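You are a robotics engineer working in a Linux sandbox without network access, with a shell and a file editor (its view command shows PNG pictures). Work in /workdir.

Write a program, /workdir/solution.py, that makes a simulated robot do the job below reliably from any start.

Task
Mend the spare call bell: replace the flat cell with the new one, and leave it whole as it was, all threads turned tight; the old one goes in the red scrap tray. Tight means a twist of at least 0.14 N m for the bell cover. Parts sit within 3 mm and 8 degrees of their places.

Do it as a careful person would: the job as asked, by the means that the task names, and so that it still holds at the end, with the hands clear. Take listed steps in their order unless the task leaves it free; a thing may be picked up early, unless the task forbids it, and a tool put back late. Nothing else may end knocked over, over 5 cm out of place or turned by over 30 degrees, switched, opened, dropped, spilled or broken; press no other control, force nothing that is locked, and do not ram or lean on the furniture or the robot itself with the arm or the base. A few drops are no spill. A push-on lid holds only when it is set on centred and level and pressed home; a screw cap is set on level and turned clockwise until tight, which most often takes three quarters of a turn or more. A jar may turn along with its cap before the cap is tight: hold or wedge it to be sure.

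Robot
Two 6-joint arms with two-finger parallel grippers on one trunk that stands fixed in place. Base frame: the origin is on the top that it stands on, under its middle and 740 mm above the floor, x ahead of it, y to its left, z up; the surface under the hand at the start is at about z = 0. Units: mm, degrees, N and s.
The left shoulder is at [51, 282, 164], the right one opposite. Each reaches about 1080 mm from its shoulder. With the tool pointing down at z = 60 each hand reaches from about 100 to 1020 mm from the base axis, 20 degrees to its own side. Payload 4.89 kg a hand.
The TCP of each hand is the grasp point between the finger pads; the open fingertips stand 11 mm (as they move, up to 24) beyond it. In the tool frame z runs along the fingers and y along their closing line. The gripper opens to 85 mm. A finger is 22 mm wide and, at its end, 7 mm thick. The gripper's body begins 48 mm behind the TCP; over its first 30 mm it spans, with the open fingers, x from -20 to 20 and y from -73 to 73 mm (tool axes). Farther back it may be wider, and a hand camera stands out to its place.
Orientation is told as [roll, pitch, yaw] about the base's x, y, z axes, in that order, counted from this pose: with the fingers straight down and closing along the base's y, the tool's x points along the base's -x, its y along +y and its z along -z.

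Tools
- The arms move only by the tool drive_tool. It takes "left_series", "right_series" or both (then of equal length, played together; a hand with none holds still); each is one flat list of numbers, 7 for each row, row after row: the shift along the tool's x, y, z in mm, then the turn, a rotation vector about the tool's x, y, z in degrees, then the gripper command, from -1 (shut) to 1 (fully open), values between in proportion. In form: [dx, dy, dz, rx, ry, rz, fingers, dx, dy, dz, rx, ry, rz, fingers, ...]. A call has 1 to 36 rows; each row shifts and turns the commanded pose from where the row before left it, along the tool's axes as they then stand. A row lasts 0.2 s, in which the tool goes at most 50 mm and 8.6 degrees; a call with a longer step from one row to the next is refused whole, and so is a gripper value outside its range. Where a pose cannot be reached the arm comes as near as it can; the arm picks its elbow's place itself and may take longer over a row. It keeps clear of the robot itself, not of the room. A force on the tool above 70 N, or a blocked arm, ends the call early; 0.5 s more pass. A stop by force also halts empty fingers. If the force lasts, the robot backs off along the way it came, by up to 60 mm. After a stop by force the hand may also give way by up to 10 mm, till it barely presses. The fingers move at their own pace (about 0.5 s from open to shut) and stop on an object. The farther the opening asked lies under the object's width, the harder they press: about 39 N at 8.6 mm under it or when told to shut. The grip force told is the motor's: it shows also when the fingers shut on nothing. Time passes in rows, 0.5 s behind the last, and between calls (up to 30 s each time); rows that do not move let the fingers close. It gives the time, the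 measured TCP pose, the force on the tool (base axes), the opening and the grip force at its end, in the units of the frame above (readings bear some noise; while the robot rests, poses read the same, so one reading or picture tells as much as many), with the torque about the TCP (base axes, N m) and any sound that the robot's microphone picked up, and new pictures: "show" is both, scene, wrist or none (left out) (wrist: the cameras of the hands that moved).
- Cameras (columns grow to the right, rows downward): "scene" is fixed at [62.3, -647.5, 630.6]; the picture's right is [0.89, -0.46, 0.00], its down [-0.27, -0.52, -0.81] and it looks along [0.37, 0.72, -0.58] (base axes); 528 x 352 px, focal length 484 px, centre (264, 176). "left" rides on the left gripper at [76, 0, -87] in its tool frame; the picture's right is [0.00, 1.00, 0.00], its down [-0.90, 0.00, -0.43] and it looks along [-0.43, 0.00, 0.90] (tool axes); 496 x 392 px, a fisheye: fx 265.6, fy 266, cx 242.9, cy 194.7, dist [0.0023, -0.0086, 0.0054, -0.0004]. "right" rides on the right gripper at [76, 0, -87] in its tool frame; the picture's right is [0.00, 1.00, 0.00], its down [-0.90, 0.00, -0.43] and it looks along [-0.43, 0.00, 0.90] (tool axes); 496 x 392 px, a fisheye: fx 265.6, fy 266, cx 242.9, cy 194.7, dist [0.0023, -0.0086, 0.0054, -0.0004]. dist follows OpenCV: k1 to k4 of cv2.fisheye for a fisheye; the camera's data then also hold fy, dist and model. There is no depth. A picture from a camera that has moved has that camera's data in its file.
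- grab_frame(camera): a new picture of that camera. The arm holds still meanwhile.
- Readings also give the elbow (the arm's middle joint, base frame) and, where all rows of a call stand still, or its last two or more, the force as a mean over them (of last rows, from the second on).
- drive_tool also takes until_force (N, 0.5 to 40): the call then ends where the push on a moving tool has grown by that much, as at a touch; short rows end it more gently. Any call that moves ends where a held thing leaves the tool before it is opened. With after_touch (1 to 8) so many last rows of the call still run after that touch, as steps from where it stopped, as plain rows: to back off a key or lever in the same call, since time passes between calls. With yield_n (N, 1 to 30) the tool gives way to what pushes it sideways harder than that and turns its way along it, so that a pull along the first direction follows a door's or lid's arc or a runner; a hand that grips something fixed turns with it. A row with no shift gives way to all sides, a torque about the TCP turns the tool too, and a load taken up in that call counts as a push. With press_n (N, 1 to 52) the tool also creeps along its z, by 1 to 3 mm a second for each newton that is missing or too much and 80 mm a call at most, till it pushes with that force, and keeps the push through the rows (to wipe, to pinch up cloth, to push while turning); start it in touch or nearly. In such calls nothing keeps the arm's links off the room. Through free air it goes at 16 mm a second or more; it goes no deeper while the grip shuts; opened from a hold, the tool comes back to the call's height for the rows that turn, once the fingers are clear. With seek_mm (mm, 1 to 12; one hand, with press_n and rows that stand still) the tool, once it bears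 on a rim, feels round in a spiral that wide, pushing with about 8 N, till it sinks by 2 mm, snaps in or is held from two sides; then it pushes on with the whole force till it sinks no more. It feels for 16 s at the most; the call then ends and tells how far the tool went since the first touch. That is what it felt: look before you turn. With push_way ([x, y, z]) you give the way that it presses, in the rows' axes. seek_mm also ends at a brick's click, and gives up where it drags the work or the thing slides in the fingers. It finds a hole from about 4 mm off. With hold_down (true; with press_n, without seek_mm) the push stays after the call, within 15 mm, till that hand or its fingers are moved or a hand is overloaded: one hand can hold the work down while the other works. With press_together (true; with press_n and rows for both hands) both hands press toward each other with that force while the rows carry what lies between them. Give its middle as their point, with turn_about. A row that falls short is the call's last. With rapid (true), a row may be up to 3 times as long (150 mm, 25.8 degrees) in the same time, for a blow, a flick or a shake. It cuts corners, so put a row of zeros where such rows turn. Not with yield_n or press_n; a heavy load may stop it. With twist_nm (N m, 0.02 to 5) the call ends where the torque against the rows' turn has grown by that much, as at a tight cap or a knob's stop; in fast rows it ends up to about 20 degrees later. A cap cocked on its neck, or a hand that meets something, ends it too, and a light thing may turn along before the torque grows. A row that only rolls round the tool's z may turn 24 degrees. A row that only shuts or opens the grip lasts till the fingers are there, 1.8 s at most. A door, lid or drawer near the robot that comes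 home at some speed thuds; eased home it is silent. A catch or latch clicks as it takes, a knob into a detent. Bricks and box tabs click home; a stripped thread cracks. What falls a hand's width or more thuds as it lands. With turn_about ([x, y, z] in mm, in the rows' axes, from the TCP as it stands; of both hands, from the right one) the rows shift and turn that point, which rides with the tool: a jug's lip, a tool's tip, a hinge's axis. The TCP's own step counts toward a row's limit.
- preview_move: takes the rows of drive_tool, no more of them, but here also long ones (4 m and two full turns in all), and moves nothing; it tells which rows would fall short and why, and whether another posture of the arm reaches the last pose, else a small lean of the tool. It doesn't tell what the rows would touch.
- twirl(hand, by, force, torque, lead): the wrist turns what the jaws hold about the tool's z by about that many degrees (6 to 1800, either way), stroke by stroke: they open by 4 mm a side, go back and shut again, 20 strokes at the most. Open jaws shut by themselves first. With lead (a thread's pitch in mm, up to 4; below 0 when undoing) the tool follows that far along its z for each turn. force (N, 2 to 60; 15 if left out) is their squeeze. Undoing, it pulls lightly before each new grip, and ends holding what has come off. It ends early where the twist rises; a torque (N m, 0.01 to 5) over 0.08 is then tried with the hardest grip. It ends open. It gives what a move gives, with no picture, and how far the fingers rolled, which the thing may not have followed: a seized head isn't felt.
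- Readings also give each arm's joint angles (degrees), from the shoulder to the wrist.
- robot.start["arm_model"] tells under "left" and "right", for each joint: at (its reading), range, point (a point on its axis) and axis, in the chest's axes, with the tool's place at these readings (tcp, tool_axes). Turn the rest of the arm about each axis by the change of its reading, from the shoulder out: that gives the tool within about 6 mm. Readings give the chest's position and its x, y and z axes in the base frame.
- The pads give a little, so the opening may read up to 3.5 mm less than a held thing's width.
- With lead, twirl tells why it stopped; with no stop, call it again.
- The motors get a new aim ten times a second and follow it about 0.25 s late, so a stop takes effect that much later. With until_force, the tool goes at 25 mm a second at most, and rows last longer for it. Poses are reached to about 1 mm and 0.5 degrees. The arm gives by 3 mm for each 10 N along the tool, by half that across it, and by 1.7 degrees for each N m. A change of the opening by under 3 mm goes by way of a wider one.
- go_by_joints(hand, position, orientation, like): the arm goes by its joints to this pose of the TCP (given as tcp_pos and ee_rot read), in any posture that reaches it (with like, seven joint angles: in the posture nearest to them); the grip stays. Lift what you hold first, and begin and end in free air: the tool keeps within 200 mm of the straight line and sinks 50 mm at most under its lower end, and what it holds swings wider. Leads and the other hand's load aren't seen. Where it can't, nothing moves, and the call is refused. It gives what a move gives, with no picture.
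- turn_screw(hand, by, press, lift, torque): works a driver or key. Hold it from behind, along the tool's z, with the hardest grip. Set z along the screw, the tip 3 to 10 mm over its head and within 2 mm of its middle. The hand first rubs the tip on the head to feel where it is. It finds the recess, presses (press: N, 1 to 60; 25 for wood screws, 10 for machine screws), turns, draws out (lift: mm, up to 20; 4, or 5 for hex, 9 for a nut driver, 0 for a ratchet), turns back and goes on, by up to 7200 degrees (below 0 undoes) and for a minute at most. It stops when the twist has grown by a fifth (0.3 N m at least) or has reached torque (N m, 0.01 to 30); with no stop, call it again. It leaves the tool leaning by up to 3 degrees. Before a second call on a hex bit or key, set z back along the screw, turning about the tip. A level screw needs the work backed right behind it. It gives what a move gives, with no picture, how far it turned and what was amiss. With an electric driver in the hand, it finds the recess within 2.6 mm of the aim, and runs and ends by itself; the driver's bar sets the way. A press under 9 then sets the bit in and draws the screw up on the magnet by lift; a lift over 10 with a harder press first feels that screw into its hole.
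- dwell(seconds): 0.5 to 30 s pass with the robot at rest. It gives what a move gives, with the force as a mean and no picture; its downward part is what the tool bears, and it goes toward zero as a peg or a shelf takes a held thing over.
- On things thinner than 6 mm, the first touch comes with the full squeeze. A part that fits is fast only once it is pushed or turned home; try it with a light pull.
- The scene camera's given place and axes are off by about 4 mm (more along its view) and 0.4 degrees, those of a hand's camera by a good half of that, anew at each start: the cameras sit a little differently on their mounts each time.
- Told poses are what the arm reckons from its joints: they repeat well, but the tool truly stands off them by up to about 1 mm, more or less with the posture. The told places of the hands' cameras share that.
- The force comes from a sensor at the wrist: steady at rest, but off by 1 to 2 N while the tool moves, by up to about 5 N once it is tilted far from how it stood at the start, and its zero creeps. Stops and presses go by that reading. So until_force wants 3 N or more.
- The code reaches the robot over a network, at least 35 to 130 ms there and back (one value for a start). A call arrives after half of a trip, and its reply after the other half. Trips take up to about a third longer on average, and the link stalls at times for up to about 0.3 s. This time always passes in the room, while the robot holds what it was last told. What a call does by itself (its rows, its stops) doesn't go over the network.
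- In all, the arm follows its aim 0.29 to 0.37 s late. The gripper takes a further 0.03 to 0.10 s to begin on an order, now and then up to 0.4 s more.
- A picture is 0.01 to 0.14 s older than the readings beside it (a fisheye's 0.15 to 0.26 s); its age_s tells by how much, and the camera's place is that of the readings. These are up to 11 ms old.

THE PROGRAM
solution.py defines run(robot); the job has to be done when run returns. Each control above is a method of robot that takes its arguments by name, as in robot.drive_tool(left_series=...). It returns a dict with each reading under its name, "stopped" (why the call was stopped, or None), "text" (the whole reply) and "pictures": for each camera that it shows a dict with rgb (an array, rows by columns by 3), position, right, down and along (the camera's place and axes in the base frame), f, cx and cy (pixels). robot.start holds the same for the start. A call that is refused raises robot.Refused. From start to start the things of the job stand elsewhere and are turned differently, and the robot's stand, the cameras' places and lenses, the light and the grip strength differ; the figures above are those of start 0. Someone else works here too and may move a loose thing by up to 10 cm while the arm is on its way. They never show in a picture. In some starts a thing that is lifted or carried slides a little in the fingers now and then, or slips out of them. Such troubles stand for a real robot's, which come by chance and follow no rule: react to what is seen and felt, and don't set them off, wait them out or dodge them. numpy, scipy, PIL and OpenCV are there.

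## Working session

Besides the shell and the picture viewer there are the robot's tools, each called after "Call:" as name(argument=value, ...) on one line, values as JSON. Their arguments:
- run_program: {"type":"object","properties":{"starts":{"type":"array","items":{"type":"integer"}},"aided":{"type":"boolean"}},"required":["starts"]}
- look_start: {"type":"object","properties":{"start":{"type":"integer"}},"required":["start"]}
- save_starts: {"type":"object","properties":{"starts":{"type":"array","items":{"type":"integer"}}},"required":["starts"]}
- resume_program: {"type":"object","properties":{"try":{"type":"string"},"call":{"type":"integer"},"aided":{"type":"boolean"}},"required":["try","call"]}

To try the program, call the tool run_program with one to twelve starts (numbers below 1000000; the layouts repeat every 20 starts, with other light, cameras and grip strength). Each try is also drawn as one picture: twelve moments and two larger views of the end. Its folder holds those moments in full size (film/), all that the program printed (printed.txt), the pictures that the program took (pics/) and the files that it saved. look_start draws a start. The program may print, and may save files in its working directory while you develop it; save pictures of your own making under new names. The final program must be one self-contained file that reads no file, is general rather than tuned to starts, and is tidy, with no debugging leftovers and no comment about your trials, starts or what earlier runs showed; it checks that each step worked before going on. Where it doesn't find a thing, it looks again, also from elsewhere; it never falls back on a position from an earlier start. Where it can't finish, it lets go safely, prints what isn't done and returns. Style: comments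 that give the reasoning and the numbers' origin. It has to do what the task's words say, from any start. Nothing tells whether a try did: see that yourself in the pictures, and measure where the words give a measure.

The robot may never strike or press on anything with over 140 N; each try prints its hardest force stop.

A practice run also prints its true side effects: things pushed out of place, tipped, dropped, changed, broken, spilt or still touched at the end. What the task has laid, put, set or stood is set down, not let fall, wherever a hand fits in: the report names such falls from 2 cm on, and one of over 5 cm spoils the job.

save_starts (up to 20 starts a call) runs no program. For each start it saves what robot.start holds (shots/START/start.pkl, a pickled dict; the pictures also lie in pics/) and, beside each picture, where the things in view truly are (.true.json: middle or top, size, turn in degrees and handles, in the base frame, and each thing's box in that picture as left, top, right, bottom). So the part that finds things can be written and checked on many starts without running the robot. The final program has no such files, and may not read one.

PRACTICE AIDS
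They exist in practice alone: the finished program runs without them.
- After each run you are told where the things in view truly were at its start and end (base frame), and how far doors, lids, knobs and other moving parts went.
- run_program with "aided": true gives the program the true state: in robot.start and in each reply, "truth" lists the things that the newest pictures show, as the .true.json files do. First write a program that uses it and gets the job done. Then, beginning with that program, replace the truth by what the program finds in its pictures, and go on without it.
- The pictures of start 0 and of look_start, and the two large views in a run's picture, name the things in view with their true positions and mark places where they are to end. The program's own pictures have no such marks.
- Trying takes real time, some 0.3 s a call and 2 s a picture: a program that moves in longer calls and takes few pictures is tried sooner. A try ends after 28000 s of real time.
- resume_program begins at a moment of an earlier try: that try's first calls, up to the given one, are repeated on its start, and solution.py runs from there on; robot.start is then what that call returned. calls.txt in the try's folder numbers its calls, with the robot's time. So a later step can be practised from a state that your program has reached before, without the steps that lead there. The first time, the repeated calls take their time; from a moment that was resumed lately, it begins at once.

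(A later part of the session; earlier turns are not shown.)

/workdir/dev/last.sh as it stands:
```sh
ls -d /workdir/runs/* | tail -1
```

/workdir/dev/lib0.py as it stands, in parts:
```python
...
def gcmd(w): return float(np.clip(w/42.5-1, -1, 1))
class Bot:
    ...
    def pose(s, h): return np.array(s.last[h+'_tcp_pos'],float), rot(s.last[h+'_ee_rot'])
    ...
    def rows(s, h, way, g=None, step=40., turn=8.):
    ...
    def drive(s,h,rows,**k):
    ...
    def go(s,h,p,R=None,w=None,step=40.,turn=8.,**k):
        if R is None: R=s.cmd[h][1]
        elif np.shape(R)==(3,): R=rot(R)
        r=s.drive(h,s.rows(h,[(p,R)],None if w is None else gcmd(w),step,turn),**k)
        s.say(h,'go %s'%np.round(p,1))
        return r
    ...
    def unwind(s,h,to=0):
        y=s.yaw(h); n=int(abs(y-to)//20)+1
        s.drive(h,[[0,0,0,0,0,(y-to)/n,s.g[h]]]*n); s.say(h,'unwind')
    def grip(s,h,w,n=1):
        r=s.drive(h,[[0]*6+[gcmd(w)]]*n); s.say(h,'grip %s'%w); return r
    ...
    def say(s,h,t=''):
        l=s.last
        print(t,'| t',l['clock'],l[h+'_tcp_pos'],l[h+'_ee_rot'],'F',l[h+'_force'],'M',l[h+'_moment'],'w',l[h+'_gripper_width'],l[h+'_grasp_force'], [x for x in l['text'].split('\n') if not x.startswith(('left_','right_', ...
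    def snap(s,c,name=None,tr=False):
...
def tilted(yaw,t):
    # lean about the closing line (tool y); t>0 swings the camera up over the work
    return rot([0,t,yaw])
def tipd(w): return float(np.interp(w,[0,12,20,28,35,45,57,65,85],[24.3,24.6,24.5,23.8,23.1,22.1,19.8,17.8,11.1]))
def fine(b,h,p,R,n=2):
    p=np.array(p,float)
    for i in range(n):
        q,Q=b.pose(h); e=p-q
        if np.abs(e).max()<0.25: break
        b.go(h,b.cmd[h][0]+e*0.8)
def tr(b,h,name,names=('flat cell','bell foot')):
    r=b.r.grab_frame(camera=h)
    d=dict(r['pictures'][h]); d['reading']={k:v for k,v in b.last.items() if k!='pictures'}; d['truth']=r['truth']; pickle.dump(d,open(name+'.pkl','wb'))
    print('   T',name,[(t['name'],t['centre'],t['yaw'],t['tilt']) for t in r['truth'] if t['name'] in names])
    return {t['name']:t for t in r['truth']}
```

View /workdir/m1.png

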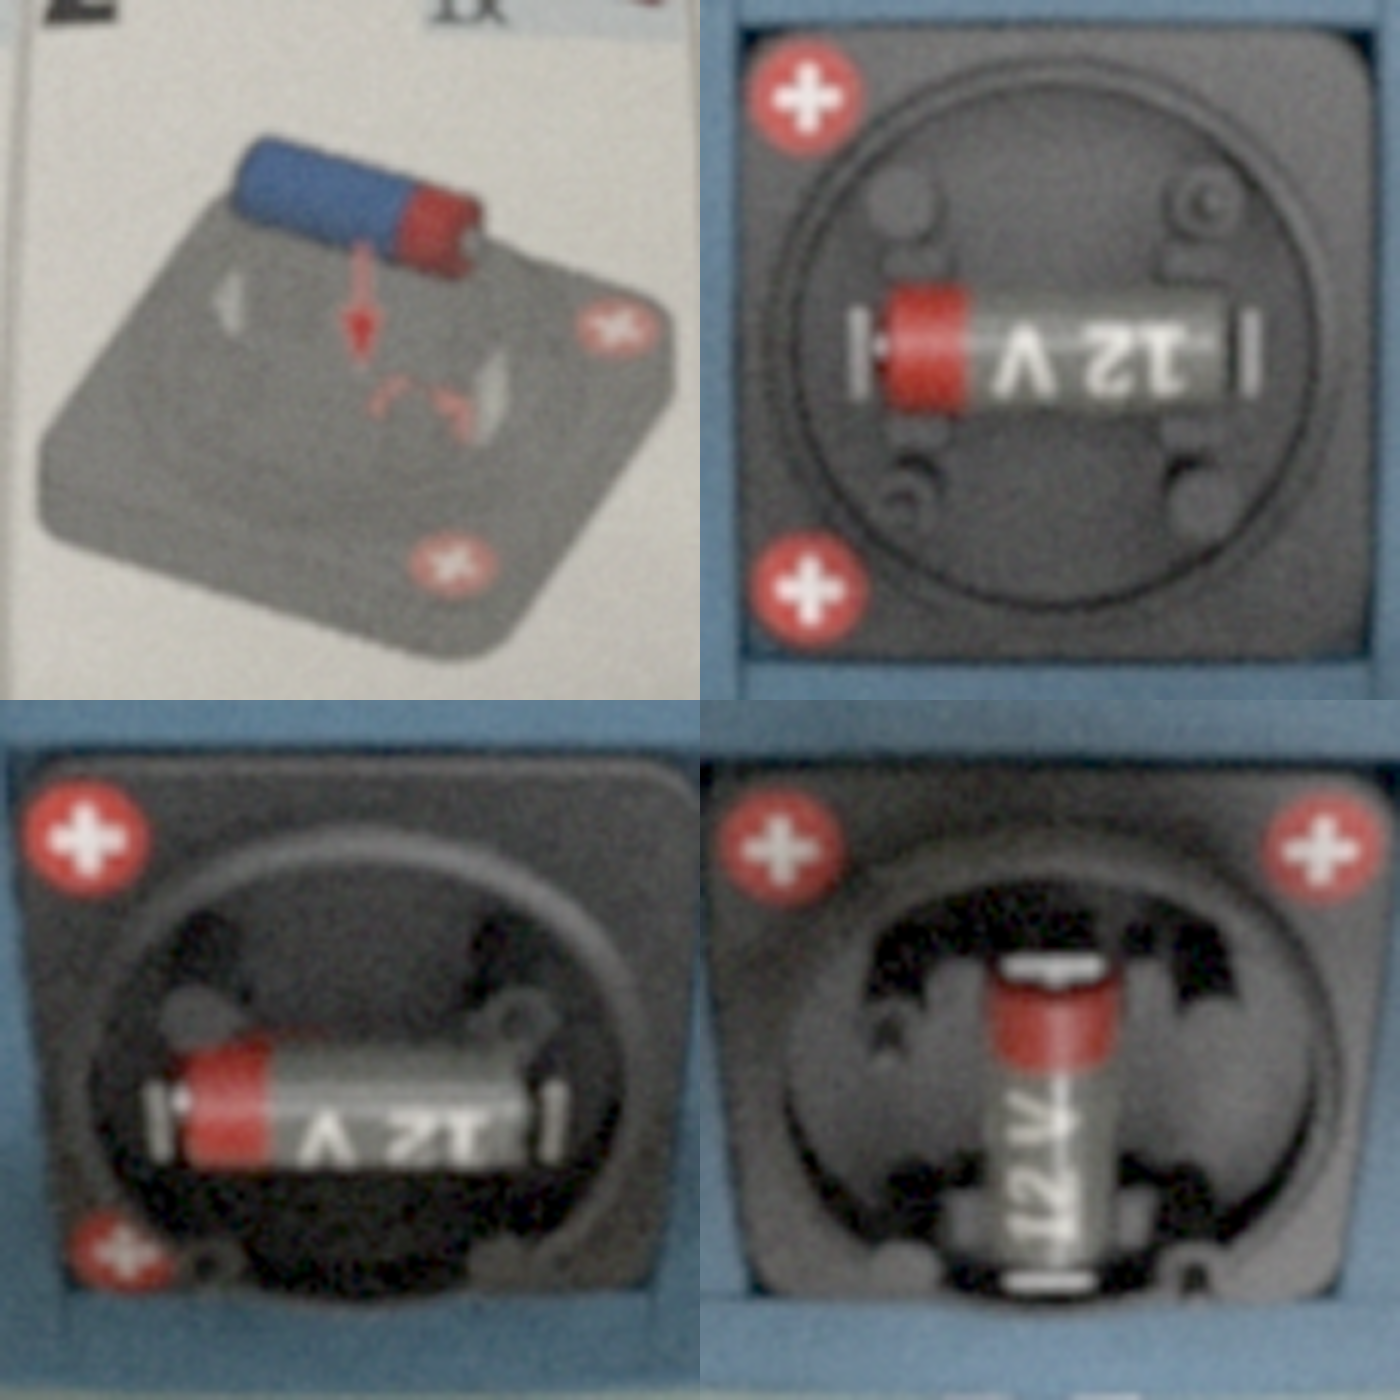

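View /workdir/m2.png

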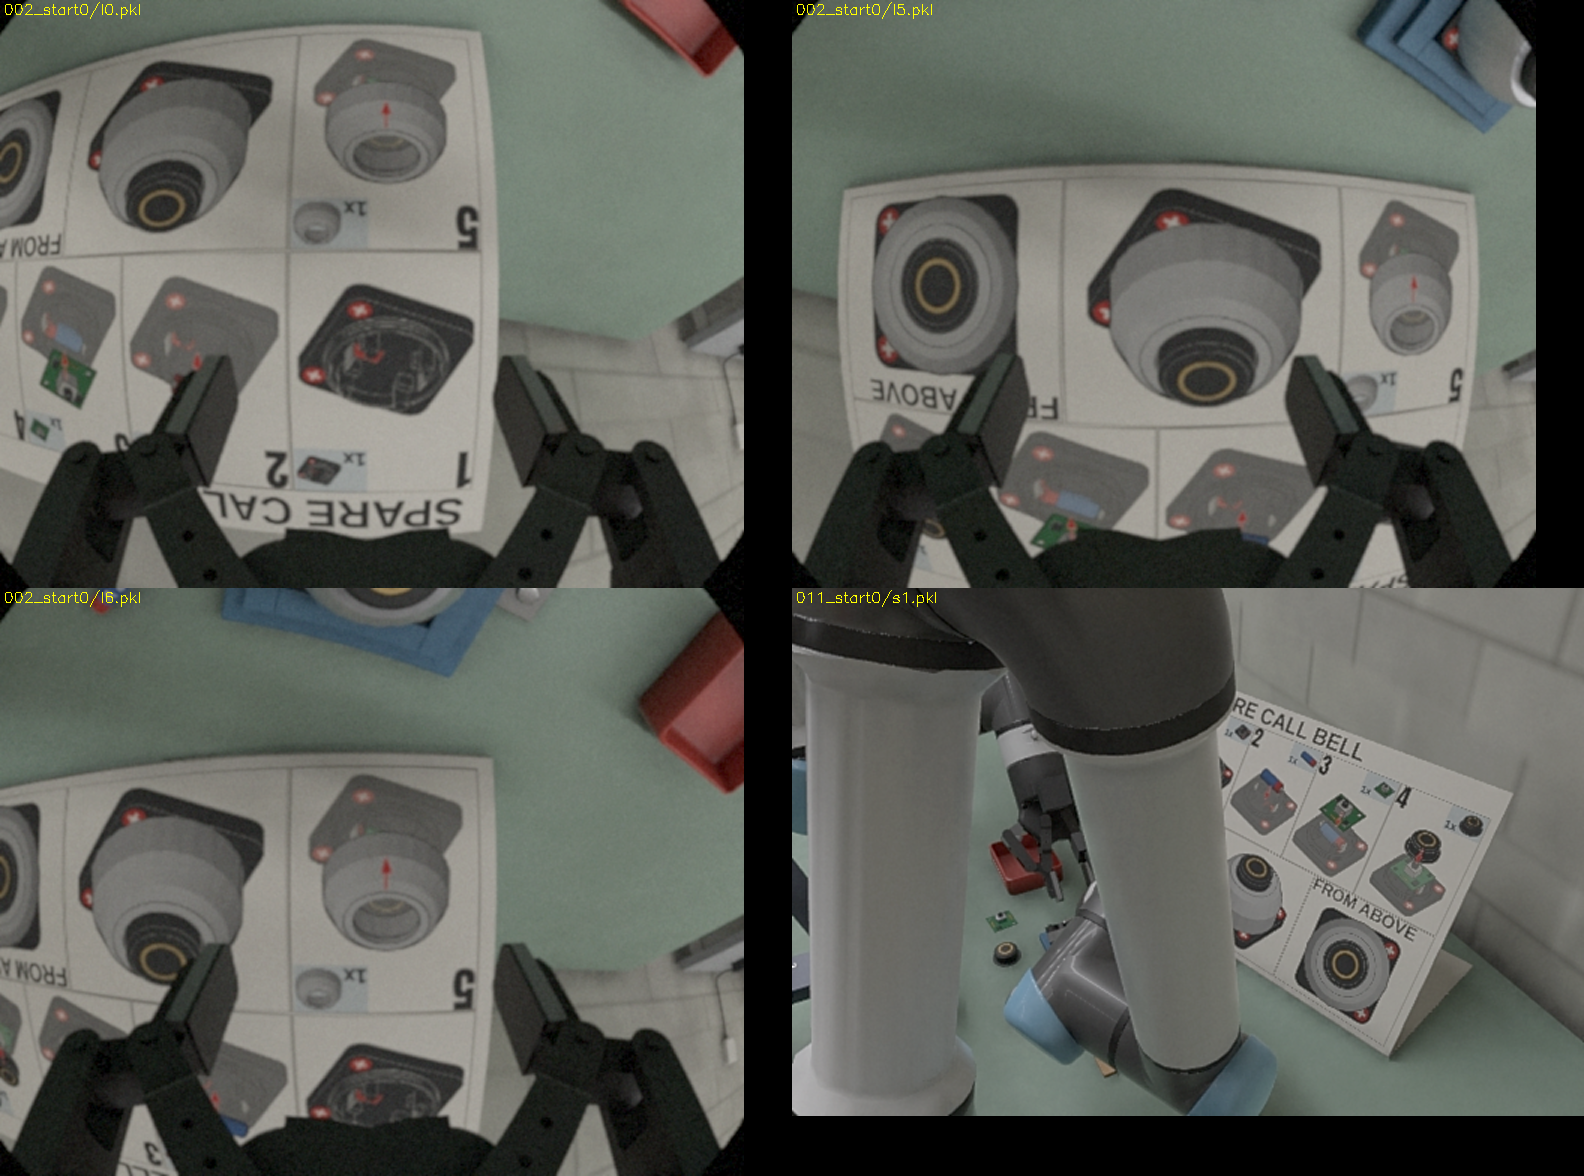

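```bash
cd /workdir; sed -n '/^def run/,$p' runs/011_start0/solution.py; cut -c1-260 runs/011_start0/printed.txt
```

```text
def run(robot):
    b=Bot(robot)
    h='right'; l='left'
    b.say(h,'start')
    b.grip(h,14)
    b.unwind(h,-90)
    w=14
    R=tilted(-90,45)
    c=R@np.array([-11,0,tipd(w)])
    b.go(h,np.array([255,0,45])-c,R,w=w)
    b.go(h,np.array([255,0,30])-c,R)
    fine(b,h,np.array([255,0,30])-c,R)
    b.go(h,b.cmd[h][0]-[0,0,12],R,step=1.5,until_force=3)
    print('  corner at',b.pose(h)[0]+c)
    b.grip(h,5)
    tr(b,h,'t1')
    wl=36
    L=tilted(-90,-40); cl=L@np.array([11,0,tipd(wl)])
    print(cl)
    b.go(l,[280,200,300],[0,0,-90],w=wl)
    b.go(l,np.array([255,120,120])-cl,L)
    b.go(l,np.array([255,40,60])-cl,L)
    b.snap('scene','s1'); b.snap(l,'l1')
    print(robot.preview_move(left_series=[float(v) for r in b.rows(l,[(np.array([255,12,36])-cl,L),(np.array([255,12,26])-cl,L)],step=5) for v in r])['text'])
    b.go(l,np.array([255,12,36])-cl,L,step=8)
    b.go(l,np.array([255,12,18])-cl,L,step=1.5,until_force=3)
    print('  left corner at',b.pose(l)[0]+cl)
    b.snap('scene','s2'); b.snap(l,'l2'); tr(b,h,'t2')
    b.drive(l,[[0]*6+[b.g[l]]]*3,press_n=15,hold_down=True,push_way=[float(v) for v in L.T@[0,0,-1]]); b.say(l,'hold')
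    for i in range(8):
        b.go(h,b.cmd[h][0]+[0,0,1],R,step=1); b.say(l,'   l')
    tr(b,h,'t3'); b.snap(l,'l3')
    b.go(h,b.cmd[h][0]+[0,-5,20],R,step=3)
    tr(b,h,'t4'); b.snap(l,'l4')
start | t 149.4 [255.4, 0.2, 80.9] [-0.1, -0.2, 90.1] F [0.3, -0.4, -0.7] M [0.07, 0.03, -0.01] w 85.1 0.1 []
grip 14 | t 150.7 [255.6, 0.3, 80.9] [-0.3, -0.1, 90.1] F [-0.4, 0.1, -0.4] M [-0.04, -0.07, 0.01] w 14.1 0.1 []
unwind | t 153.3 [255.6, 0.2, 80.4] [0.4, 0.0, -90.2] F [0.3, 0.2, 0.1] M [0.0, 0.02, 0.01] w 14.1 0.1 []
go [255.   -9.6  70.2] | t 155.2 [254.6, -9.7, 70.9] [0.3, 44.8, -89.6] F [0.3, 0.8, -0.1] M [-0.16, -0.01, -0.02] w 14.1 0.0 []
go [255.   -9.6  55.2] | t 156.0 [254.7, -9.4, 55.5] [0.1, 44.8, -89.7] F [-0.5, 1.0, -0.1] M [-0.15, -0.1, -0.08] w 14.1 0.0 []
go [255.2  -9.8  54.9] | t 156.8 [254.8, -9.4, 55.6] [0.1, 44.8, -89.8] F [-0.5, 0.8, 0.0] M [-0.14, -0.09, -0.09] w 14.1 0.1 []
go [255.4  -9.9  54.5] | t 157.7 [255.6, -9.6, 54.3] [0.1, 44.8, -89.8] F [-0.3, 1.3, 0.3] M [-0.23, -0.07, -0.09] w 14.1 0.0 []
go [255.4  -9.9  42.5] | t 159.4 [255.8, -9.4, 49.5] [0.2, 44.8, -89.7] F [-0.3, 0.9, 0.0] M [-0.1, -0.04, -0.08] w 14.1 0.0 ["stopped in row 6 (right hand): the force on the tool changed by as much as was asked; the commanded pose now lies on the row's line, 
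  corner at [2.55800000e+02 1.98974555e-01 2.43446763e+01]
grip 5 | t 160.4 [255.5, -9.8, 49.6] [0.2, 44.9, -89.7] F [0.2, 0.8, 0.1] M [-0.12, -0.03, -0.06] w 9.6 26.2 []
   T t1 [('flat cell', [256.0, -1.0, 25.0], -89.0, 0), ('bell foot', [255.0, -1.0, 24.0], -90.0, 0)]
[ 2.60902411e-15 -6.35762615e+00 -2.46896859e+01]
go [280 200 300] | t 163.5 [279.5, 200.5, 299.4] [-0.1, 0.3, -90.2] F [0.2, -0.2, 0.2] M [0.03, 0.05, 0.0] w 36.5 0.0 []
go [255.  126.4 144.7] | t 165.2 [255.4, 126.4, 144.7] [0.2, -40.1, -90.3] F [-0.6, 0.9, 1.8] M [0.07, -0.01, 0.09] w 36.5 0.0 []
go [255.   46.4  84.7] | t 166.4 [255.2, 46.5, 84.1] [0.1, -39.9, -90.3] F [-0.3, 0.6, 2.0] M [0.11, 0.02, 0.03] w 36.5 0.2 []
every row is in reach
go [255.   18.4  60.7] | t 168.2 [254.9, 18.6, 60.1] [0.2, -40.1, -90.2] F [0.2, 0.6, 1.7] M [0.11, 0.05, 0.03] w 36.5 0.3 []
go [255.   18.4  42.7] | t 170.8 [255.1, 18.9, 49.5] [0.1, -40.1, -90.2] F [0.0, 0.7, 1.6] M [0.13, 0.04, 0.05] w 36.5 0.1 ["stopped in row 10 (left hand): the force on the tool changed by as much as was asked; the commanded pose now lies on the row's line, as
  left corner at [255.1         12.54237385  24.8103141 ]
   T t2 [('flat cell', [256.0, -1.0, 25.0], -89.0, 0), ('bell foot', [255.0, -1.0, 24.0], -90.0, 0)]
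hold | t 172.2 [255.2, 18.5, 48.5] [0.3, -40.4, -90.5] F [-1.3, 4.4, 14.5] M [0.1, 0.0, 0.08] w 37.6 3.3 []
go [255.8  -9.4  50.5] | t 173.1 [255.7, -9.9, 50.2] [0.2, 44.8, -89.7] F [0.6, 0.9, -0.7] M [-0.15, -0.01, 0.0] w 9.6 24.7 []
   l | t 173.1 [255.2, 18.5, 48.5] [0.4, -40.4, -90.5] F [-1.2, 4.2, 14.5] M [0.14, 0.01, 0.07] w 37.6 3.4 []
go [255.8  -9.4  51.5] | t 173.9 [255.8, -9.7, 53.8] [0.3, 45.1, -89.6] F [-0.8, 1.5, 7.1] M [-0.02, -0.04, -0.09] w 0.0 6.7 []
   l | t 173.9 [255.3, 18.5, 48.3] [0.4, -40.3, -90.5] F [-0.8, 3.4, 13.8] M [0.13, -0.02, 0.09] w 37.6 3.6 []
go [255.8  -9.4  52.5] | t 174.8 [255.9, -9.6, 53.9] [0.2, 45.0, -89.7] F [-0.5, 1.5, 3.6] M [-0.18, -0.07, -0.08] w 0.0 6.6 []
   l | t 174.8 [255.3, 18.5, 48.3] [0.4, -40.3, -90.5] F [-0.7, 4.2, 13.9] M [0.14, 0.03, 0.04] w 37.6 4.0 []
go [255.8  -9.4  53.5] | t 175.6 [255.9, -9.5, 54.1] [0.2, 44.9, -89.7] F [0.0, 1.7, 0.7] M [-0.15, -0.05, -0.06] w 0.0 6.7 []
   l | t 175.6 [255.3, 18.5, 48.4] [0.4, -40.3, -90.5] F [-0.6, 4.2, 14.0] M [0.13, 0.02, 0.03] w 37.6 4.2 []
go [255.8  -9.4  54.5] | t 176.4 [255.9, -9.5, 54.2] [0.2, 44.9, -89.7] F [0.1, 1.7, 0.6] M [-0.1, -0.04, -0.05] w 0.0 7.1 []
   l | t 176.4 [255.3, 18.5, 48.4] [0.4, -40.3, -90.5] F [-0.6, 4.2, 13.9] M [0.13, 0.03, 0.04] w 37.6 3.7 []
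go [255.8  -9.4  55.5] | t 177.5 [255.8, -9.5, 55.2] [0.2, 44.9, -89.8] F [0.1, 1.5, -1.2] M [-0.07, -0.02, -0.05] w 6.1 0.0 ['stopped in row 1 (right hand): the held thing left the tool; the commanded pose is now the measured one']
   l | t 177.5 [255.3, 18.5, 48.4] [0.4, -40.3, -90.5] F [-0.8, 4.0, 14.0] M [0.15, 0.01, 0.05] w 37.6 3.9 ['stopped in row 1 (right hand): the held thing left the tool; the commanded pose is now the measured one']
go [255.8  -9.5  56.2] | t 178.3 [255.8, -9.5, 56.5] [0.2, 44.9, -89.7] F [0.2, 1.4, -0.8] M [-0.1, -0.01, -0.04] w 6.1 0.0 []
   l | t 178.3 [255.3, 18.5, 48.4] [0.4, -40.3, -90.5] F [-0.8, 4.2, 14.2] M [0.15, 0.01, 0.05] w 37.6 4.3 []
go [255.8  -9.5  57.2] | t 179.2 [256.0, -9.5, 57.5] [0.1, 44.9, -89.8] F [-0.2, 1.4, -1.0] M [-0.11, -0.06, -0.06] w 6.1 0.0 []
   l | t 179.2 [255.3, 18.5, 48.3] [0.4, -40.3, -90.5] F [-0.6, 3.8, 14.0] M [0.17, 0.02, 0.05] w 37.6 4.1 []
   T t3 [('flat cell', [256.0, -1.0, 25.0], -89.0, 8), ('bell foot', [256.0, -1.0, 24.0], -90.0, 0)]
go [255.8 -14.5  77.2] | t 181.4 [256.0, -14.4, 77.6] [0.2, 44.9, -89.7] F [0.1, 1.2, -1.0] M [-0.08, -0.03, -0.04] w 6.1 0.1 []
   T t4 [('flat cell', [256.0, -1.0, 25.0], -89.0, 9), ('bell foot', [256.0, -1.0, 24.0], -90.0, 0)]
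```

```bash
cd /workdir; cat > dev/e1.py <<'E'
def run(robot):
    b=Bot(robot)
    h='right'; l='left'
    w=13
    b.grip(h,w)
    b.unwind(h,-90)
    R=tilted(-90+4.5,45)
    c=R@np.array([-11,0,tipd(w)])
    b.go(h,np.array([255.3,0,45])-c,R,w=w)
    b.go(h,np.array([255.3,0,30])-c,R)
    wl=43
    L=tilted(-90,-40); cl=L@np.array([11,0,tipd(wl)])
    b.go(l,[280,200,300],[0,0,-90],w=wl)
    b.go(l,np.array([255,120,120])-cl,L)
    b.go(l,np.array([255,40,60])-cl,L)
    b.go(l,np.array([255,6,32])-cl,L,step=8)
    b.go(h,b.cmd[h][0]-[0,0,12],R,step=1.5,until_force=4)
    print('  corner at',b.pose(h)[0]+c)
    b.go(h,b.cmd[h][0]-[0,0,2],R)
    print('  corner at',b.pose(h)[0]+c)
    b.go(l,np.array([255,6,18])-cl,L,step=1.5,until_force=3)
    print('  left corner at',b.pose(l)[0]+cl)
    b.drive(l,[[0]*6+[b.g[l]]]*3,press_n=18,hold_down=True,push_way=[float(v) for v in L.T@[0,0,-1]]); b.say(l,'hold')
    tr(b,h,'t1'); b.snap(l,'l1')
    b.say(h,'r')
    print('  corner at',b.pose(h)[0]+c, b.cmd[h][0]+c)
    b.grip(h,3)
    print('  corner at',b.pose(h)[0]+c)
    b.go(h,b.cmd[h][0]+[0,0,10],R)
    tr(b,h,'t2'); b.snap(l,'l2')
    b.go(h,b.cmd[h][0]+[0,0,10],R)
    tr(b,h,'t3'); b.snap(l,'l3')
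E
cat dev/lib0.py dev/e1.py > solution.py
```

```text
(no output)
```

Call:
resume_program(try="007_start0", call=73, aided=true)

```text
start 0: the program ran to its end; ended at 174 s after 21 calls; force stops 0; side effects: bell foot is still touched; picture: runs/013_start0/film.png
truly, at the start (base frame, mm): bell key middle [255.0, 0.0, 49.0], turned -90.0 degrees; new cell middle [297.0, -100.0, 5.0], turned -45.0 degrees; bell cover middle [255.0, 0.0, 34.0], turned -90.0 degrees; red scrap tray top [235.0, 200.0, 4.0], turned -90.0 degrees; bell leaflet middle [502.0, -70.0, 133.0], turned -71.0 degrees; scrap tray middle [235.0, 200.0, 15.0], turned -90.0 degrees
truly, at the end (base frame, mm): switch board middle [172.0, 108.0, 7.0], turned -84.0 degrees; bell key middle [160.0, 40.0, 7.0], turned -87.0 degrees; new cell middle [297.0, -100.0, 5.0], turned -45.0 degrees; bell cover middle [161.0, -61.0, 14.0], turned 90.0 degrees; flat cell middle [256.0, -1.0, 25.0], turned -89.0 degrees; bell foot middle [255.0, -1.0, 24.0], turned -90.0 degrees; cell rest middle [235.0, -160.0, 5.0], turned -90.0 degrees; scrap tray middle [235.0, 200.0, 15.0], turned -90.0 degrees; bell leaflet middle [502.0, -70.0, 133.0], turned -71.0 degrees
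0.1, -90.0] F [0.2, 0.2, 0.2] M [-0.03, 0.05, 0.01] w 43.5 0.1 []
go [255.  125.9 144.2] | t 160.8 [255.4, 125.9, 143.9] [0.2, -40.1, -90.0] F [-0.4, 0.3, 1.3] M [0.1, 0.01, 0.04] w 43.5 0.1 []
go [255.   45.9  84.2] | t 162.0 [254.6, 46.3, 83.8] [-0.1, -39.7, -90.0] F [-0.3, 0.6, 1.3] M [0.04, 0.02, 0.06] w 43.5 0.1 []
go [255.   11.9  56.2] | t 163.9 [255.3, 12.3, 55.5] [-0.1, -39.9, -89.9] F [-0.6, 1.1, 1.8] M [0.04, -0.01, 0.08] w 43.5 0.1 []
go [256.1  -9.6  43.2] | t 165.8 [256.0, -9.4, 48.7] [0.3, 44.8, -85.2] F [0.5, 1.0, 0.5] M [-0.15, 0.01, 0.03] w 12.8 0.1 ["stopped in row 7 (right hand): the force on the tool changed by as much as was asked; the commanded pose now lies on the row's line, as far along as the tool got"]
  corner at [2.55246180e+02 1.78195707e-01 2.35358374e+01]
go [256.   -9.4  46.7] | t 166.6 [256.1, -9.5, 48.5] [-0.1, 45.2, -85.4] F [-0.3, 0.4, 5.5] M [-0.05, -0.07, -0.04] w 12.8 0.1 []
  corner at [2.55346180e+02 7.81957071e-02 2.33358374e+01]
go [255.   11.9  42.2] | t 168.6 [254.9, 12.6, 49.1] [-0.1, -39.9, -89.9] F [-0.2, 0.1, 1.9] M [0.18, 0.04, 0.03] w 43.5 0.2 ["stopped in row 7 (left hand): the force on the tool changed by as much as was asked; the commanded pose now lies on the row's line, as far along as the tool got"]
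  left corner at [254.9          6.69232518  24.94654521]
hold | t 170.5 [255.1, 13.0, 44.1] [-0.4, -40.1, -89.9] F [-2.8, 1.8, 8.5] M [0.07, 0.12, -0.01] w 46.1 10.6 []
   T t1 [('flat cell', [255.0, -1.0, 25.0], -90.0, 0), ('bell foot', [255.0, -1.0, 24.0], -90.0, 0)]
r | t 170.5 [256.2, -9.5, 48.6] [0.0, 45.2, -85.4] F [1.0, 1.5, 0.6] M [-0.15, -0.03, 0.0] w 12.8 0.2 []
  corner at [2.55446180e+02 7.81957071e-02 2.34358374e+01] [2.55246180e+02 1.78195707e-01 2.15358374e+01]
grip 3 | t 171.7 [256.1, -9.7, 49.1] [0.0, 45.3, -85.4] F [-0.7, -2.7, 5.8] M [-0.29, 0.02, 0.03] w 9.9 25.4 []
  corner at [ 2.55346180e+02 -1.21804293e-01  2.39358374e+01]
go [256.   -9.4  56.7] | t 172.9 [256.0, -10.2, 58.3] [-0.1, 45.2, -85.4] F [0.6, 1.0, -1.0] M [-0.09, 0.03, 0.02] w 1.9 0.1 ['stopped in row 1 (right hand): the held thing left the tool; the commanded pose is now the measured one']
   T t2 [('flat cell', [256.0, -1.0, 25.0], -89.0, 5), ('bell foot', [255.0, -1.0, 24.0], -90.0, 0)]
go [256.  -10.2  68.3] | t 173.8 [255.9, -10.4, 67.9] [-0.1, 45.2, -85.4] F [-0.5, 1.4, -0.9] M [-0.11, -0.07, -0.09] w 1.9 0.0 []
   T t3 [('flat cell', [256.0, -1.0, 25.0], -89.0, 5), ('bell foot', [255.0, -1.0, 24.0], -90.0, 0)]
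```

```bash
cd /workdir; cat > dev/e1.py <<'E'
def touch(b,h,xy,R,w,z0,name):
    cands=[R@np.array([sx*11,sy*(w/2+t),tipd(w)]) for sx in(-1,1) for sy in (-1,1) for t in (0,7)]
    c=R@np.array([-11 if (R@[1,0,0])[2]>0.01 else 0,0,tipd(w)])
    b.go(h,np.array([xy[0],xy[1],z0+25])-c,R,w=w)
    b.go(h,np.array([xy[0],xy[1],z0+5])-c,R,w=w)
    b.go(h,b.cmd[h][0]-[0,0,14],R,step=1.5,until_force=4)
    b.go(h,b.cmd[h][0]-[0,0,1],R)
    p,Q=b.pose(h)
    low=min((p+Q@np.array([sx*11,sy*(w/2+t),tipd(w)]))[2] for sx in(-1,1) for sy in (-1,1) for t in (0,7))
    print('@@',name,'corner',np.round(p+c,2),'low',round(low,2),'F',b.last[h+'_force'],b.last[h+'_gripper_width'])
    b.go(h,b.cmd[h][0]+[0,0,30],R)
def run(robot):
    b=Bot(robot)
    h='right'; l='left'
    w=13
    b.grip(h,w)
    b.unwind(h,-90)
    for t in (0,15,30,45,60):
        touch(b,h,(330,-30),tilted(-90,t),w,0,'table %d'%t)
    for t in (0,45):
        touch(b,h,(295,0),tilted(-90,t),w,20,'nest %d'%t)
    b.grip(h,0)
    for t in (0,45):
        touch(b,h,(255,0),tilted(-90,t),0,30,'celltop %d'%t)
    # closed fingers, thin side along y, corner down beside the cell
    touch(b,h,(255-12,0),tilted(-180+180,45),0,30,'floor')
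    touch(b,h,(255-23,0),tilted(0,45),0,30,'rim')
E
cat dev/lib0.py dev/e1.py > solution.py
```

```text
(no output)
```

Call:
resume_program(try="007_start0", call=73, aided=true)

```text
start 0: the program ran to its end; ended at 220 s after 58 calls; force stops 0; side effects: none; picture: runs/014_start0/film.png
truly, at the start (base frame, mm): bell key middle [255.0, 0.0, 49.0], turned -90.0 degrees; new cell middle [297.0, -100.0, 5.0], turned -45.0 degrees; bell cover middle [255.0, 0.0, 34.0], turned -90.0 degrees; red scrap tray top [235.0, 200.0, 4.0], turned -90.0 degrees; bell leaflet middle [502.0, -70.0, 133.0], turned -71.0 degrees; scrap tray middle [235.0, 200.0, 15.0], turned -90.0 degrees
truly, at the end (base frame, mm): switch board middle [172.0, 108.0, 7.0], turned -84.0 degrees; bell key middle [160.0, 40.0, 7.0], turned -87.0 degrees; new cell middle [297.0, -100.0, 5.0], turned -45.0 degrees; bell cover middle [161.0, -61.0, 14.0], turned 90.0 degrees; flat cell middle [255.0, 0.0, 25.0], turned -90.0 degrees; red scrap tray top [235.0, 200.0, 4.0], turned -90.0 degrees; bell foot middle [255.0, 0.0, 24.0], turned -90.0 degrees; cell rest middle [235.0, -160.0, 5.0], turned -90.0 degrees; scrap tray middle [235.0, 200.0, 15.0], turned -90.0 degrees; bell leaflet middle [502.0, -70.0, 133.0], turned -71.0 degrees
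60.0] [0.2, 44.9, -89.9] F [0.6, 1.4, -0.2] M [-0.18, 0.03, 0.05] w 0.0 31.2 []
go [255.   -9.4  46. ] | t 205.1 [254.8, -9.2, 54.5] [0.2, 44.9, -89.9] F [-0.3, 0.9, -0.3] M [-0.1, -0.08, -0.04] w 0.0 30.6 ["stopped in row 7 (right hand): the force on the tool changed by as much as was asked; the commanded pose now lies on the row's line, as far along as the tool got"]
go [254.8  -9.2  53.5] | t 205.9 [254.8, -9.2, 54.4] [0.3, 45.0, -89.8] F [-0.3, 0.9, 1.9] M [-0.08, -0.07, -0.03] w 0.0 28.7 []
@@ celltop 45 corner [2.548e+02 2.000e-01 2.944e+01] low 29.41 F [-0.3, 0.9, 1.9] 0.0
go [254.8  -9.2  83.5] | t 206.7 [255.0, -9.3, 84.0] [0.2, 44.9, -89.9] F [-0.1, 1.1, -0.8] M [-0.09, -0.05, -0.07] w 0.0 31.0 []
go [252.4   0.   80. ] | t 209.8 [252.5, -0.1, 79.5] [0.2, 45.1, 0.0] F [0.4, 0.7, 1.1] M [-0.2, -0.06, 0.08] w 0.0 31.5 []
go [252.4   0.   60. ] | t 210.6 [253.0, 0.1, 59.6] [0.2, 45.2, -0.1] F [0.3, 0.8, 1.8] M [-0.17, -0.12, 0.11] w 0.0 31.2 []
go [252.4   0.   46. ] | t 213.1 [252.8, -0.1, 49.2] [0.1, 45.1, -0.1] F [0.5, 0.4, 2.6] M [-0.15, -0.13, 0.07] w 0.0 32.1 ["stopped in row 10 (right hand): the force on the tool changed by as much as was asked; the commanded pose now lies on the row's line, as far along as the tool got"]
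go [ 2.528e+02 -1.000e-01  4.820e+01] | t 213.9 [252.9, -0.0, 49.1] [0.1, 45.1, -0.2] F [0.2, 0.7, 5.4] M [-0.21, -0.14, 0.1] w 0.0 28.8 []
@@ floor corner [243.5    0.    24.14] low 24.15 F [0.2, 0.7, 5.4] 0.0
go [ 2.528e+02 -1.000e-01  7.820e+01] | t 214.8 [253.0, 0.0, 78.0] [-0.2, 45.0, -0.1] F [0.1, 1.9, 0.6] M [-0.33, -0.01, 0.21] w 0.0 31.2 []
go [241.4   0.   80. ] | t 215.6 [241.3, -0.3, 80.7] [-0.3, 45.1, 0.0] F [0.7, 1.4, 1.2] M [-0.22, -0.01, 0.16] w 0.0 31.9 []
go [241.4   0.   60. ] | t 216.5 [241.6, -0.1, 59.5] [-0.3, 45.2, 0.0] F [-0.1, 1.1, 1.4] M [-0.23, -0.12, 0.15] w 0.0 31.1 []
go [241.4   0.   46. ] | t 218.8 [241.8, -0.2, 50.7] [-0.3, 45.2, 0.0] F [0.3, 1.0, 2.1] M [-0.21, -0.06, 0.1] w 0.0 28.8 ["stopped in row 9 (right hand): the force on the tool changed by as much as was asked; the commanded pose now lies on the row's line, as far along as the tool got"]
go [ 2.418e+02 -2.000e-01  4.970e+01] | t 219.6 [241.9, -0.3, 50.6] [0.3, 45.0, -0.1] F [-0.7, 1.2, 4.6] M [-0.29, 0.04, 0.19] w 0.0 29.1 []
@@ rim corner [232.5   -0.3   25.64] low 25.61 F [-0.7, 1.2, 4.6] 0.0
go [ 2.418e+02 -2.000e-01  7.970e+01] | t 220.5 [240.9, -0.0, 80.3] [0.4, 44.8, -0.1] F [0.8, 1.4, 0.9] M [-0.23, 0.02, 0.15] w 0.0 31.8 []
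```

```bash
cd /workdir; grep '@@' $(sh dev/last.sh)/printed.txt
```

```text
@@ table 0 corner [ 3.303e+02 -3.070e+01 -1.900e-01] low -0.23 F [-0.6, -0.7, 3.0] 12.8
@@ table 15 corner [329.7  -29.26   0.  ] low -0.02 F [-0.3, 0.7, 2.5] 12.8
@@ table 30 corner [ 3.306e+02 -3.043e+01 -1.900e-01] low -0.21 F [-0.3, 1.1, 2.6] 12.8
@@ table 45 corner [ 3.299e+02 -3.019e+01  1.400e-01] low 0.1 F [-0.7, 0.9, 2.1] 12.8
@@ table 60 corner [ 3.302e+02 -2.981e+01 -2.200e-01] low -0.19 F [0.1, 1.6, 3.3] 12.8
@@ nest 0 corner [294.6    0.6   19.81] low 19.72 F [-0.2, 0.7, 1.8] 12.8
@@ nest 45 corner [295.5   -0.39  17.64] low 17.57 F [1.5, 0.6, 2.4] 12.8
@@ celltop 0 corner [2.548e+02 2.000e-01 2.950e+01] low 29.5 F [-0.5, -0.3, 1.5] 0.0
@@ celltop 45 corner [2.548e+02 2.000e-01 2.944e+01] low 29.41 F [-0.3, 0.9, 1.9] 0.0
@@ floor corner [243.5    0.    24.14] low 24.15 F [0.2, 0.7, 5.4] 0.0
@@ rim corner [232.5   -0.3   25.64] low 25.61 F [-0.7, 1.2, 4.6] 0.0
```

```bash
cd /workdir; cat > dev/e1.py <<'E'
def run(robot):
    b=Bot(robot)
    h='right'; l='left'
    b.grip(h,20)
    b.unwind(h,-45)
    import io,contextlib
    for t,z,sq in ((0,4.0,8),(45,4.3,8),(45,4.3,5),(45,2.5,5)):
        R=tilted(-45,t); w=20
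        c=R@np.array([-11 if t else 0,0,tipd(10)])
        with contextlib.redirect_stdout(io.StringIO()):
            b.go(h,np.array([297,-100,60])-c,R,w=w)
            b.go(h,np.array([297,-100,z+3])-c,R,w=w)
            b.go(h,np.array([297,-100,z])-c,R,w=14,step=1)
            fine(b,h,np.array([297,-100,z])-c,R)
        def say(s): print('@@',t,sq,s,'cmd %.1f'%(b.cmd[h][0]+c)[2],'corner',np.round(b.pose(h)[0]+c,1),'F',b.last[h+'_force'],b.last[h+'_gripper_width'],b.last[h+'_grasp_force'])
        say('open')
        b.drive(h,[[0]*6+[gcmd(sq)]]); say('shut')
        for i in range(8):
            b.drive(h,b.rows(h,[(b.cmd[h][0]-[0,0,1],R)])); say('push')
            if (b.pose(h)[0]+c)[2]<0.4: break
        b.drive(h,b.rows(h,[(b.pose(h)[0],R)]))
        b.drive(h,[[0]*6+[gcmd(20)]])
        b.drive(h,b.rows(h,[(b.cmd[h][0]+[0,0,40],R)]))
        tr(b,h,'n',('new cell',))
E
cat dev/lib0.py dev/e1.py > solution.py
```

```text
(no output)
```

Call:
resume_program(try="007_start0", call=73, aided=true)

```text
start 0: the program ran to its end; ended at 210 s after 65 calls; force stops 0; side effects: none; picture: runs/015_start0/film.png
truly, at the start (base frame, mm): bell key middle [255.0, 0.0, 49.0], turned -90.0 degrees; new cell middle [297.0, -100.0, 5.0], turned -45.0 degrees; bell cover middle [255.0, 0.0, 34.0], turned -90.0 degrees; red scrap tray top [235.0, 200.0, 4.0], turned -90.0 degrees; bell leaflet middle [502.0, -70.0, 133.0], turned -71.0 degrees; scrap tray middle [235.0, 200.0, 15.0], turned -90.0 degrees
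truly, at the end (base frame, mm): switch board middle [172.0, 108.0, 7.0], turned -84.0 degrees; bell key middle [160.0, 40.0, 7.0], turned -87.0 degrees; new cell middle [297.0, -100.0, 5.0], turned -45.0 degrees; bell cover middle [161.0, -61.0, 14.0], turned 90.0 degrees; flat cell middle [255.0, -1.0, 25.0], turned -90.0 degrees; red scrap tray top [235.0, 200.0, 4.0], turned -90.0 degrees; cell rest middle [235.0, -160.0, 5.0], turned -90.0 degrees; bell foot middle [255.0, 0.0, 24.0], turned -90.0 degrees; bell leaflet middle [502.0, -70.0, 133.0], turned -71.0 degrees; scrap tray middle [235.0, 200.0, 15.0], turned -90.0 degrees
.0 corner [297.5 -99.8   3.3] F [-1.4, -1.0, 7.2] 9.9 5.1
@@ 0 8 push cmd -0.0 corner [297.8 -99.5   1.9] F [-0.5, 0.0, 4.9] 9.9 6.3
@@ 0 8 push cmd -1.0 corner [297.8 -99.7   0.6] F [0.2, 1.0, 4.1] 9.9 5.6
@@ 0 8 push cmd -2.0 corner [ 2.978e+02 -9.980e+01  2.000e-01] F [0.5, 1.3, 3.5] 9.9 5.0
   T n [('new cell', [297.0, -99.0, 5.0], -45.0, 11)]
@@ 45 8 open cmd 3.5 corner [297.2 -99.9   3.8] F [0.2, 1.6, 1.3] 13.6 0.1
@@ 45 8 shut cmd 3.5 corner [297.2 -99.9   4. ] F [0.2, 1.4, 1.7] 9.9 8.5
@@ 45 8 push cmd 2.5 corner [297.3 -99.9   3.9] F [-0.5, 1.1, 4.6] 9.9 9.1
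@@ 45 8 push cmd 1.5 corner [ 297.1 -100.     2.9] F [0.5, -0.3, 6.0] 9.9 9.0
@@ 45 8 push cmd 0.5 corner [ 297.  -100.     2.2] F [-0.7, 1.1, 6.1] 9.9 9.0
@@ 45 8 push cmd -0.5 corner [ 297.4 -100.1    1.4] F [-0.2, 1.2, 5.3] 9.9 8.8
@@ 45 8 push cmd -1.5 corner [ 297.3 -100.3    0.5] F [-0.7, 1.4, 6.3] 9.9 9.0
@@ 45 8 push cmd -2.5 corner [ 2.974e+02 -1.001e+02  2.000e-01] F [-0.8, 1.7, 7.4] 9.9 9.1
   T n [('new cell', [297.0, -100.0, 5.0], -45.0, 11)]
@@ 45 5 open cmd 3.3 corner [ 297.4 -100.3    3.9] F [0.2, 1.4, 0.7] 14.4 0.1
@@ 45 5 shut cmd 3.3 corner [ 297.4 -100.3    3.9] F [-0.1, 1.6, 0.6] 9.9 24.5
@@ 45 5 push cmd 2.3 corner [ 297.4 -100.3    3.9] F [-0.1, 1.3, 0.7] 9.9 24.8
@@ 45 5 push cmd 1.3 corner [ 297.5 -100.3    3.9] F [-0.8, 1.2, 4.6] 9.9 24.7
@@ 45 5 push cmd 0.3 corner [ 297.6 -100.4    3.8] F [-1.7, 1.2, 8.8] 9.9 24.6
@@ 45 5 push cmd -0.7 corner [ 297.8 -100.3    3.7] F [-2.0, 1.5, 12.7] 9.9 25.0
@@ 45 5 push cmd -1.7 corner [ 297.8 -100.5    2.6] F [-1.5, 1.7, 12.6] 9.9 24.6
@@ 45 5 push cmd -2.7 corner [ 297.9 -100.4    1.7] F [0.3, 0.3, 13.2] 9.9 25.5
@@ 45 5 push cmd -3.7 corner [ 298.2 -100.1    1.1] F [-0.4, 0.4, 13.5] 9.9 25.1
@@ 45 5 push cmd -4.7 corner [ 2.981e+02 -1.002e+02  1.000e-01] F [-0.3, 0.2, 14.2] 9.9 25.4
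   T n [('new cell', [297.0, -100.0, 5.0], -45.0, 11)]
@@ 45 5 open cmd 1.2 corner [297.4 -99.9   2.3] F [-0.1, 1.2, 1.6] 14.1 0.1
@@ 45 5 shut cmd 1.2 corner [297.4 -99.9   2.2] F [0.0, 1.5, 1.0] 9.9 19.7
@@ 45 5 push cmd 0.2 corner [ 297.5 -100.     2.1] F [-0.6, 1.6, 4.5] 9.9 19.7
@@ 45 5 push cmd -0.8 corner [ 297.6 -100.     2.1] F [-1.5, 1.6, 8.7] 9.9 20.1
@@ 45 5 push cmd -1.8 corner [ 297.5 -100.     2. ] F [1.0, 2.6, 10.0] 9.9 19.3
@@ 45 5 push cmd -2.8 corner [297.5 -99.8   1.7] F [-0.3, 0.7, 11.0] 9.9 19.6
@@ 45 5 push cmd -3.8 corner [297.4 -99.9  -0. ] F [-0.3, 0.1, 10.6] 9.9 19.6
   T n [('new cell', [297.0, -100.0, 5.0], -45.0, 11)]
```

```bash
cd /workdir; grep -E '@@| T ' $(sh dev/last.sh)/printed.txt
```

```text
@@ 0 8 open cmd 4.0 corner [ 297.  -100.     4.1] F [-0.1, -0.3, 0.1] 14.1 0.1
@@ 0 8 shut cmd 4.0 corner [ 297.  -100.1    4.1] F [-0.2, 0.0, 0.3] 9.6 4.5
@@ 0 8 push cmd 3.0 corner [ 297.1 -100.     3.9] F [-0.6, 0.3, 3.6] 9.6 4.3
@@ 0 8 push cmd 2.0 corner [297.2 -99.9   3.8] F [-0.9, -0.1, 5.7] 9.6 4.2
@@ 0 8 push cmd 1.0 corner [297.5 -99.8   3.3] F [-1.4, -1.0, 7.2] 9.9 5.1
@@ 0 8 push cmd -0.0 corner [297.8 -99.5   1.9] F [-0.5, 0.0, 4.9] 9.9 6.3
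@@ 0 8 push cmd -1.0 corner [297.8 -99.7   0.6] F [0.2, 1.0, 4.1] 9.9 5.6
@@ 0 8 push cmd -2.0 corner [ 2.978e+02 -9.980e+01  2.000e-01] F [0.5, 1.3, 3.5] 9.9 5.0
   T n [('new cell', [297.0, -99.0, 5.0], -45.0, 11)]
@@ 45 8 open cmd 3.5 corner [297.2 -99.9   3.8] F [0.2, 1.6, 1.3] 13.6 0.1
@@ 45 8 shut cmd 3.5 corner [297.2 -99.9   4. ] F [0.2, 1.4, 1.7] 9.9 8.5
@@ 45 8 push cmd 2.5 corner [297.3 -99.9   3.9] F [-0.5, 1.1, 4.6] 9.9 9.1
@@ 45 8 push cmd 1.5 corner [ 297.1 -100.     2.9] F [0.5, -0.3, 6.0] 9.9 9.0
@@ 45 8 push cmd 0.5 corner [ 297.  -100.     2.2] F [-0.7, 1.1, 6.1] 9.9 9.0
@@ 45 8 push cmd -0.5 corner [ 297.4 -100.1    1.4] F [-0.2, 1.2, 5.3] 9.9 8.8
@@ 45 8 push cmd -1.5 corner [ 297.3 -100.3    0.5] F [-0.7, 1.4, 6.3] 9.9 9.0
@@ 45 8 push cmd -2.5 corner [ 2.974e+02 -1.001e+02  2.000e-01] F [-0.8, 1.7, 7.4] 9.9 9.1
   T n [('new cell', [297.0, -100.0, 5.0], -45.0, 11)]
@@ 45 5 open cmd 3.3 corner [ 297.4 -100.3    3.9] F [0.2, 1.4, 0.7] 14.4 0.1
@@ 45 5 shut cmd 3.3 corner [ 297.4 -100.3    3.9] F [-0.1, 1.6, 0.6] 9.9 24.5
@@ 45 5 push cmd 2.3 corner [ 297.4 -100.3    3.9] F [-0.1, 1.3, 0.7] 9.9 24.8
@@ 45 5 push cmd 1.3 corner [ 297.5 -100.3    3.9] F [-0.8, 1.2, 4.6] 9.9 24.7
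@@ 45 5 push cmd 0.3 corner [ 297.6 -100.4    3.8] F [-1.7, 1.2, 8.8] 9.9 24.6
@@ 45 5 push cmd -0.7 corner [ 297.8 -100.3    3.7] F [-2.0, 1.5, 12.7] 9.9 25.0
@@ 45 5 push cmd -1.7 corner [ 297.8 -100.5    2.6] F [-1.5, 1.7, 12.6] 9.9 24.6
@@ 45 5 push cmd -2.7 corner [ 297.9 -100.4    1.7] F [0.3, 0.3, 13.2] 9.9 25.5
@@ 45 5 push cmd -3.7 corner [ 298.2 -100.1    1.1] F [-0.4, 0.4, 13.5] 9.9 25.1
@@ 45 5 push cmd -4.7 corner [ 2.981e+02 -1.002e+02  1.000e-01] F [-0.3, 0.2, 14.2] 9.9 25.4
   T n [('new cell', [297.0, -100.0, 5.0], -45.0, 11)]
@@ 45 5 open cmd 1.2 corner [297.4 -99.9   2.3] F [-0.1, 1.2, 1.6] 14.1 0.1
@@ 45 5 shut cmd 1.2 corner [297.4 -99.9   2.2] F [0.0, 1.5, 1.0] 9.9 19.7
@@ 45 5 push cmd 0.2 corner [ 297.5 -100.     2.1] F [-0.6, 1.6, 4.5] 9.9 19.7
@@ 45 5 push cmd -0.8 corner [ 297.6 -100.     2.1] F [-1.5, 1.6, 8.7] 9.9 20.1
@@ 45 5 push cmd -1.8 corner [ 297.5 -100.     2. ] F [1.0, 2.6, 10.0] 9.9 19.3
@@ 45 5 push cmd -2.8 corner [297.5 -99.8   1.7] F [-0.3, 0.7, 11.0] 9.9 19.6
@@ 45 5 push cmd -3.8 corner [297.4 -99.9  -0. ] F [-0.3, 0.1, 10.6] 9.9 19.6
   T n [('new cell', [297.0, -100.0, 5.0], -45.0, 11)]
```

```bash
cd /workdir; cat > dev/e1.py <<'E'
def run(robot):
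    b=Bot(robot)
    h='right'; l='left'
    w=13
    b.grip(h,w)
    b.unwind(h,-90)
    R=tilted(-90+4.5,45)
    c=R@np.array([-11,0,tipd(w)])
    def say(s): print('@@',s,'cmd %.1f'%(b.cmd[h][0]+c)[2],'corner',np.round(b.pose(h)[0]+c,1).tolist(),'F',b.last[h+'_force'],b.last[h+'_gripper_width'],b.last[h+'_grasp_force'],'| L',np.round(b.pose(l)[0]+cl,1).tolist(),b.last['left_force'],b.last['left_gripper_width'],b.last['stopped'])
    b.go(h,np.array([255.3,0,45])-c,R,w=w)
    b.go(h,np.array([255.3,0,33])-c,R)
    wl=50
    L=tilted(-90,-40); cl=L@np.array([11,0,tipd(wl)])
    b.go(l,[280,200,300],[0,0,-90],w=wl)
    b.go(l,np.array([255,120,120])-cl,L)
    b.go(l,np.array([255,40,60])-cl,L)
    b.go(l,np.array([255,2,28])-cl,L,step=8)
    b.go(l,np.array([255,2,12])-cl,L,step=1.5,until_force=4); say('left touch')
    b.go(l,b.cmd[l][0]-[0,0,5],L); say('left pressed')
    b.go(h,b.cmd[h][0]-[0,0,15],R,step=1.5,until_force=4); say('touch')
    b.go(h,b.cmd[h][0]-[0,0,2],R); say('press')
    b.go(h,b.cmd[h][0]-[0,0,2],R); say('press')
    tr(b,h,'t1'); b.snap(l,'l1')
    b.grip(h,0); say('shut')
    for i in range(14):
        b.go(h,b.cmd[h][0]+[0,0,1],R); say('pull')
        if b.last['stopped']: break
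    tr(b,h,'t2'); b.snap(l,'l2')
E
cat dev/lib0.py dev/e1.py > solution.py
```

```text
(no output)
```

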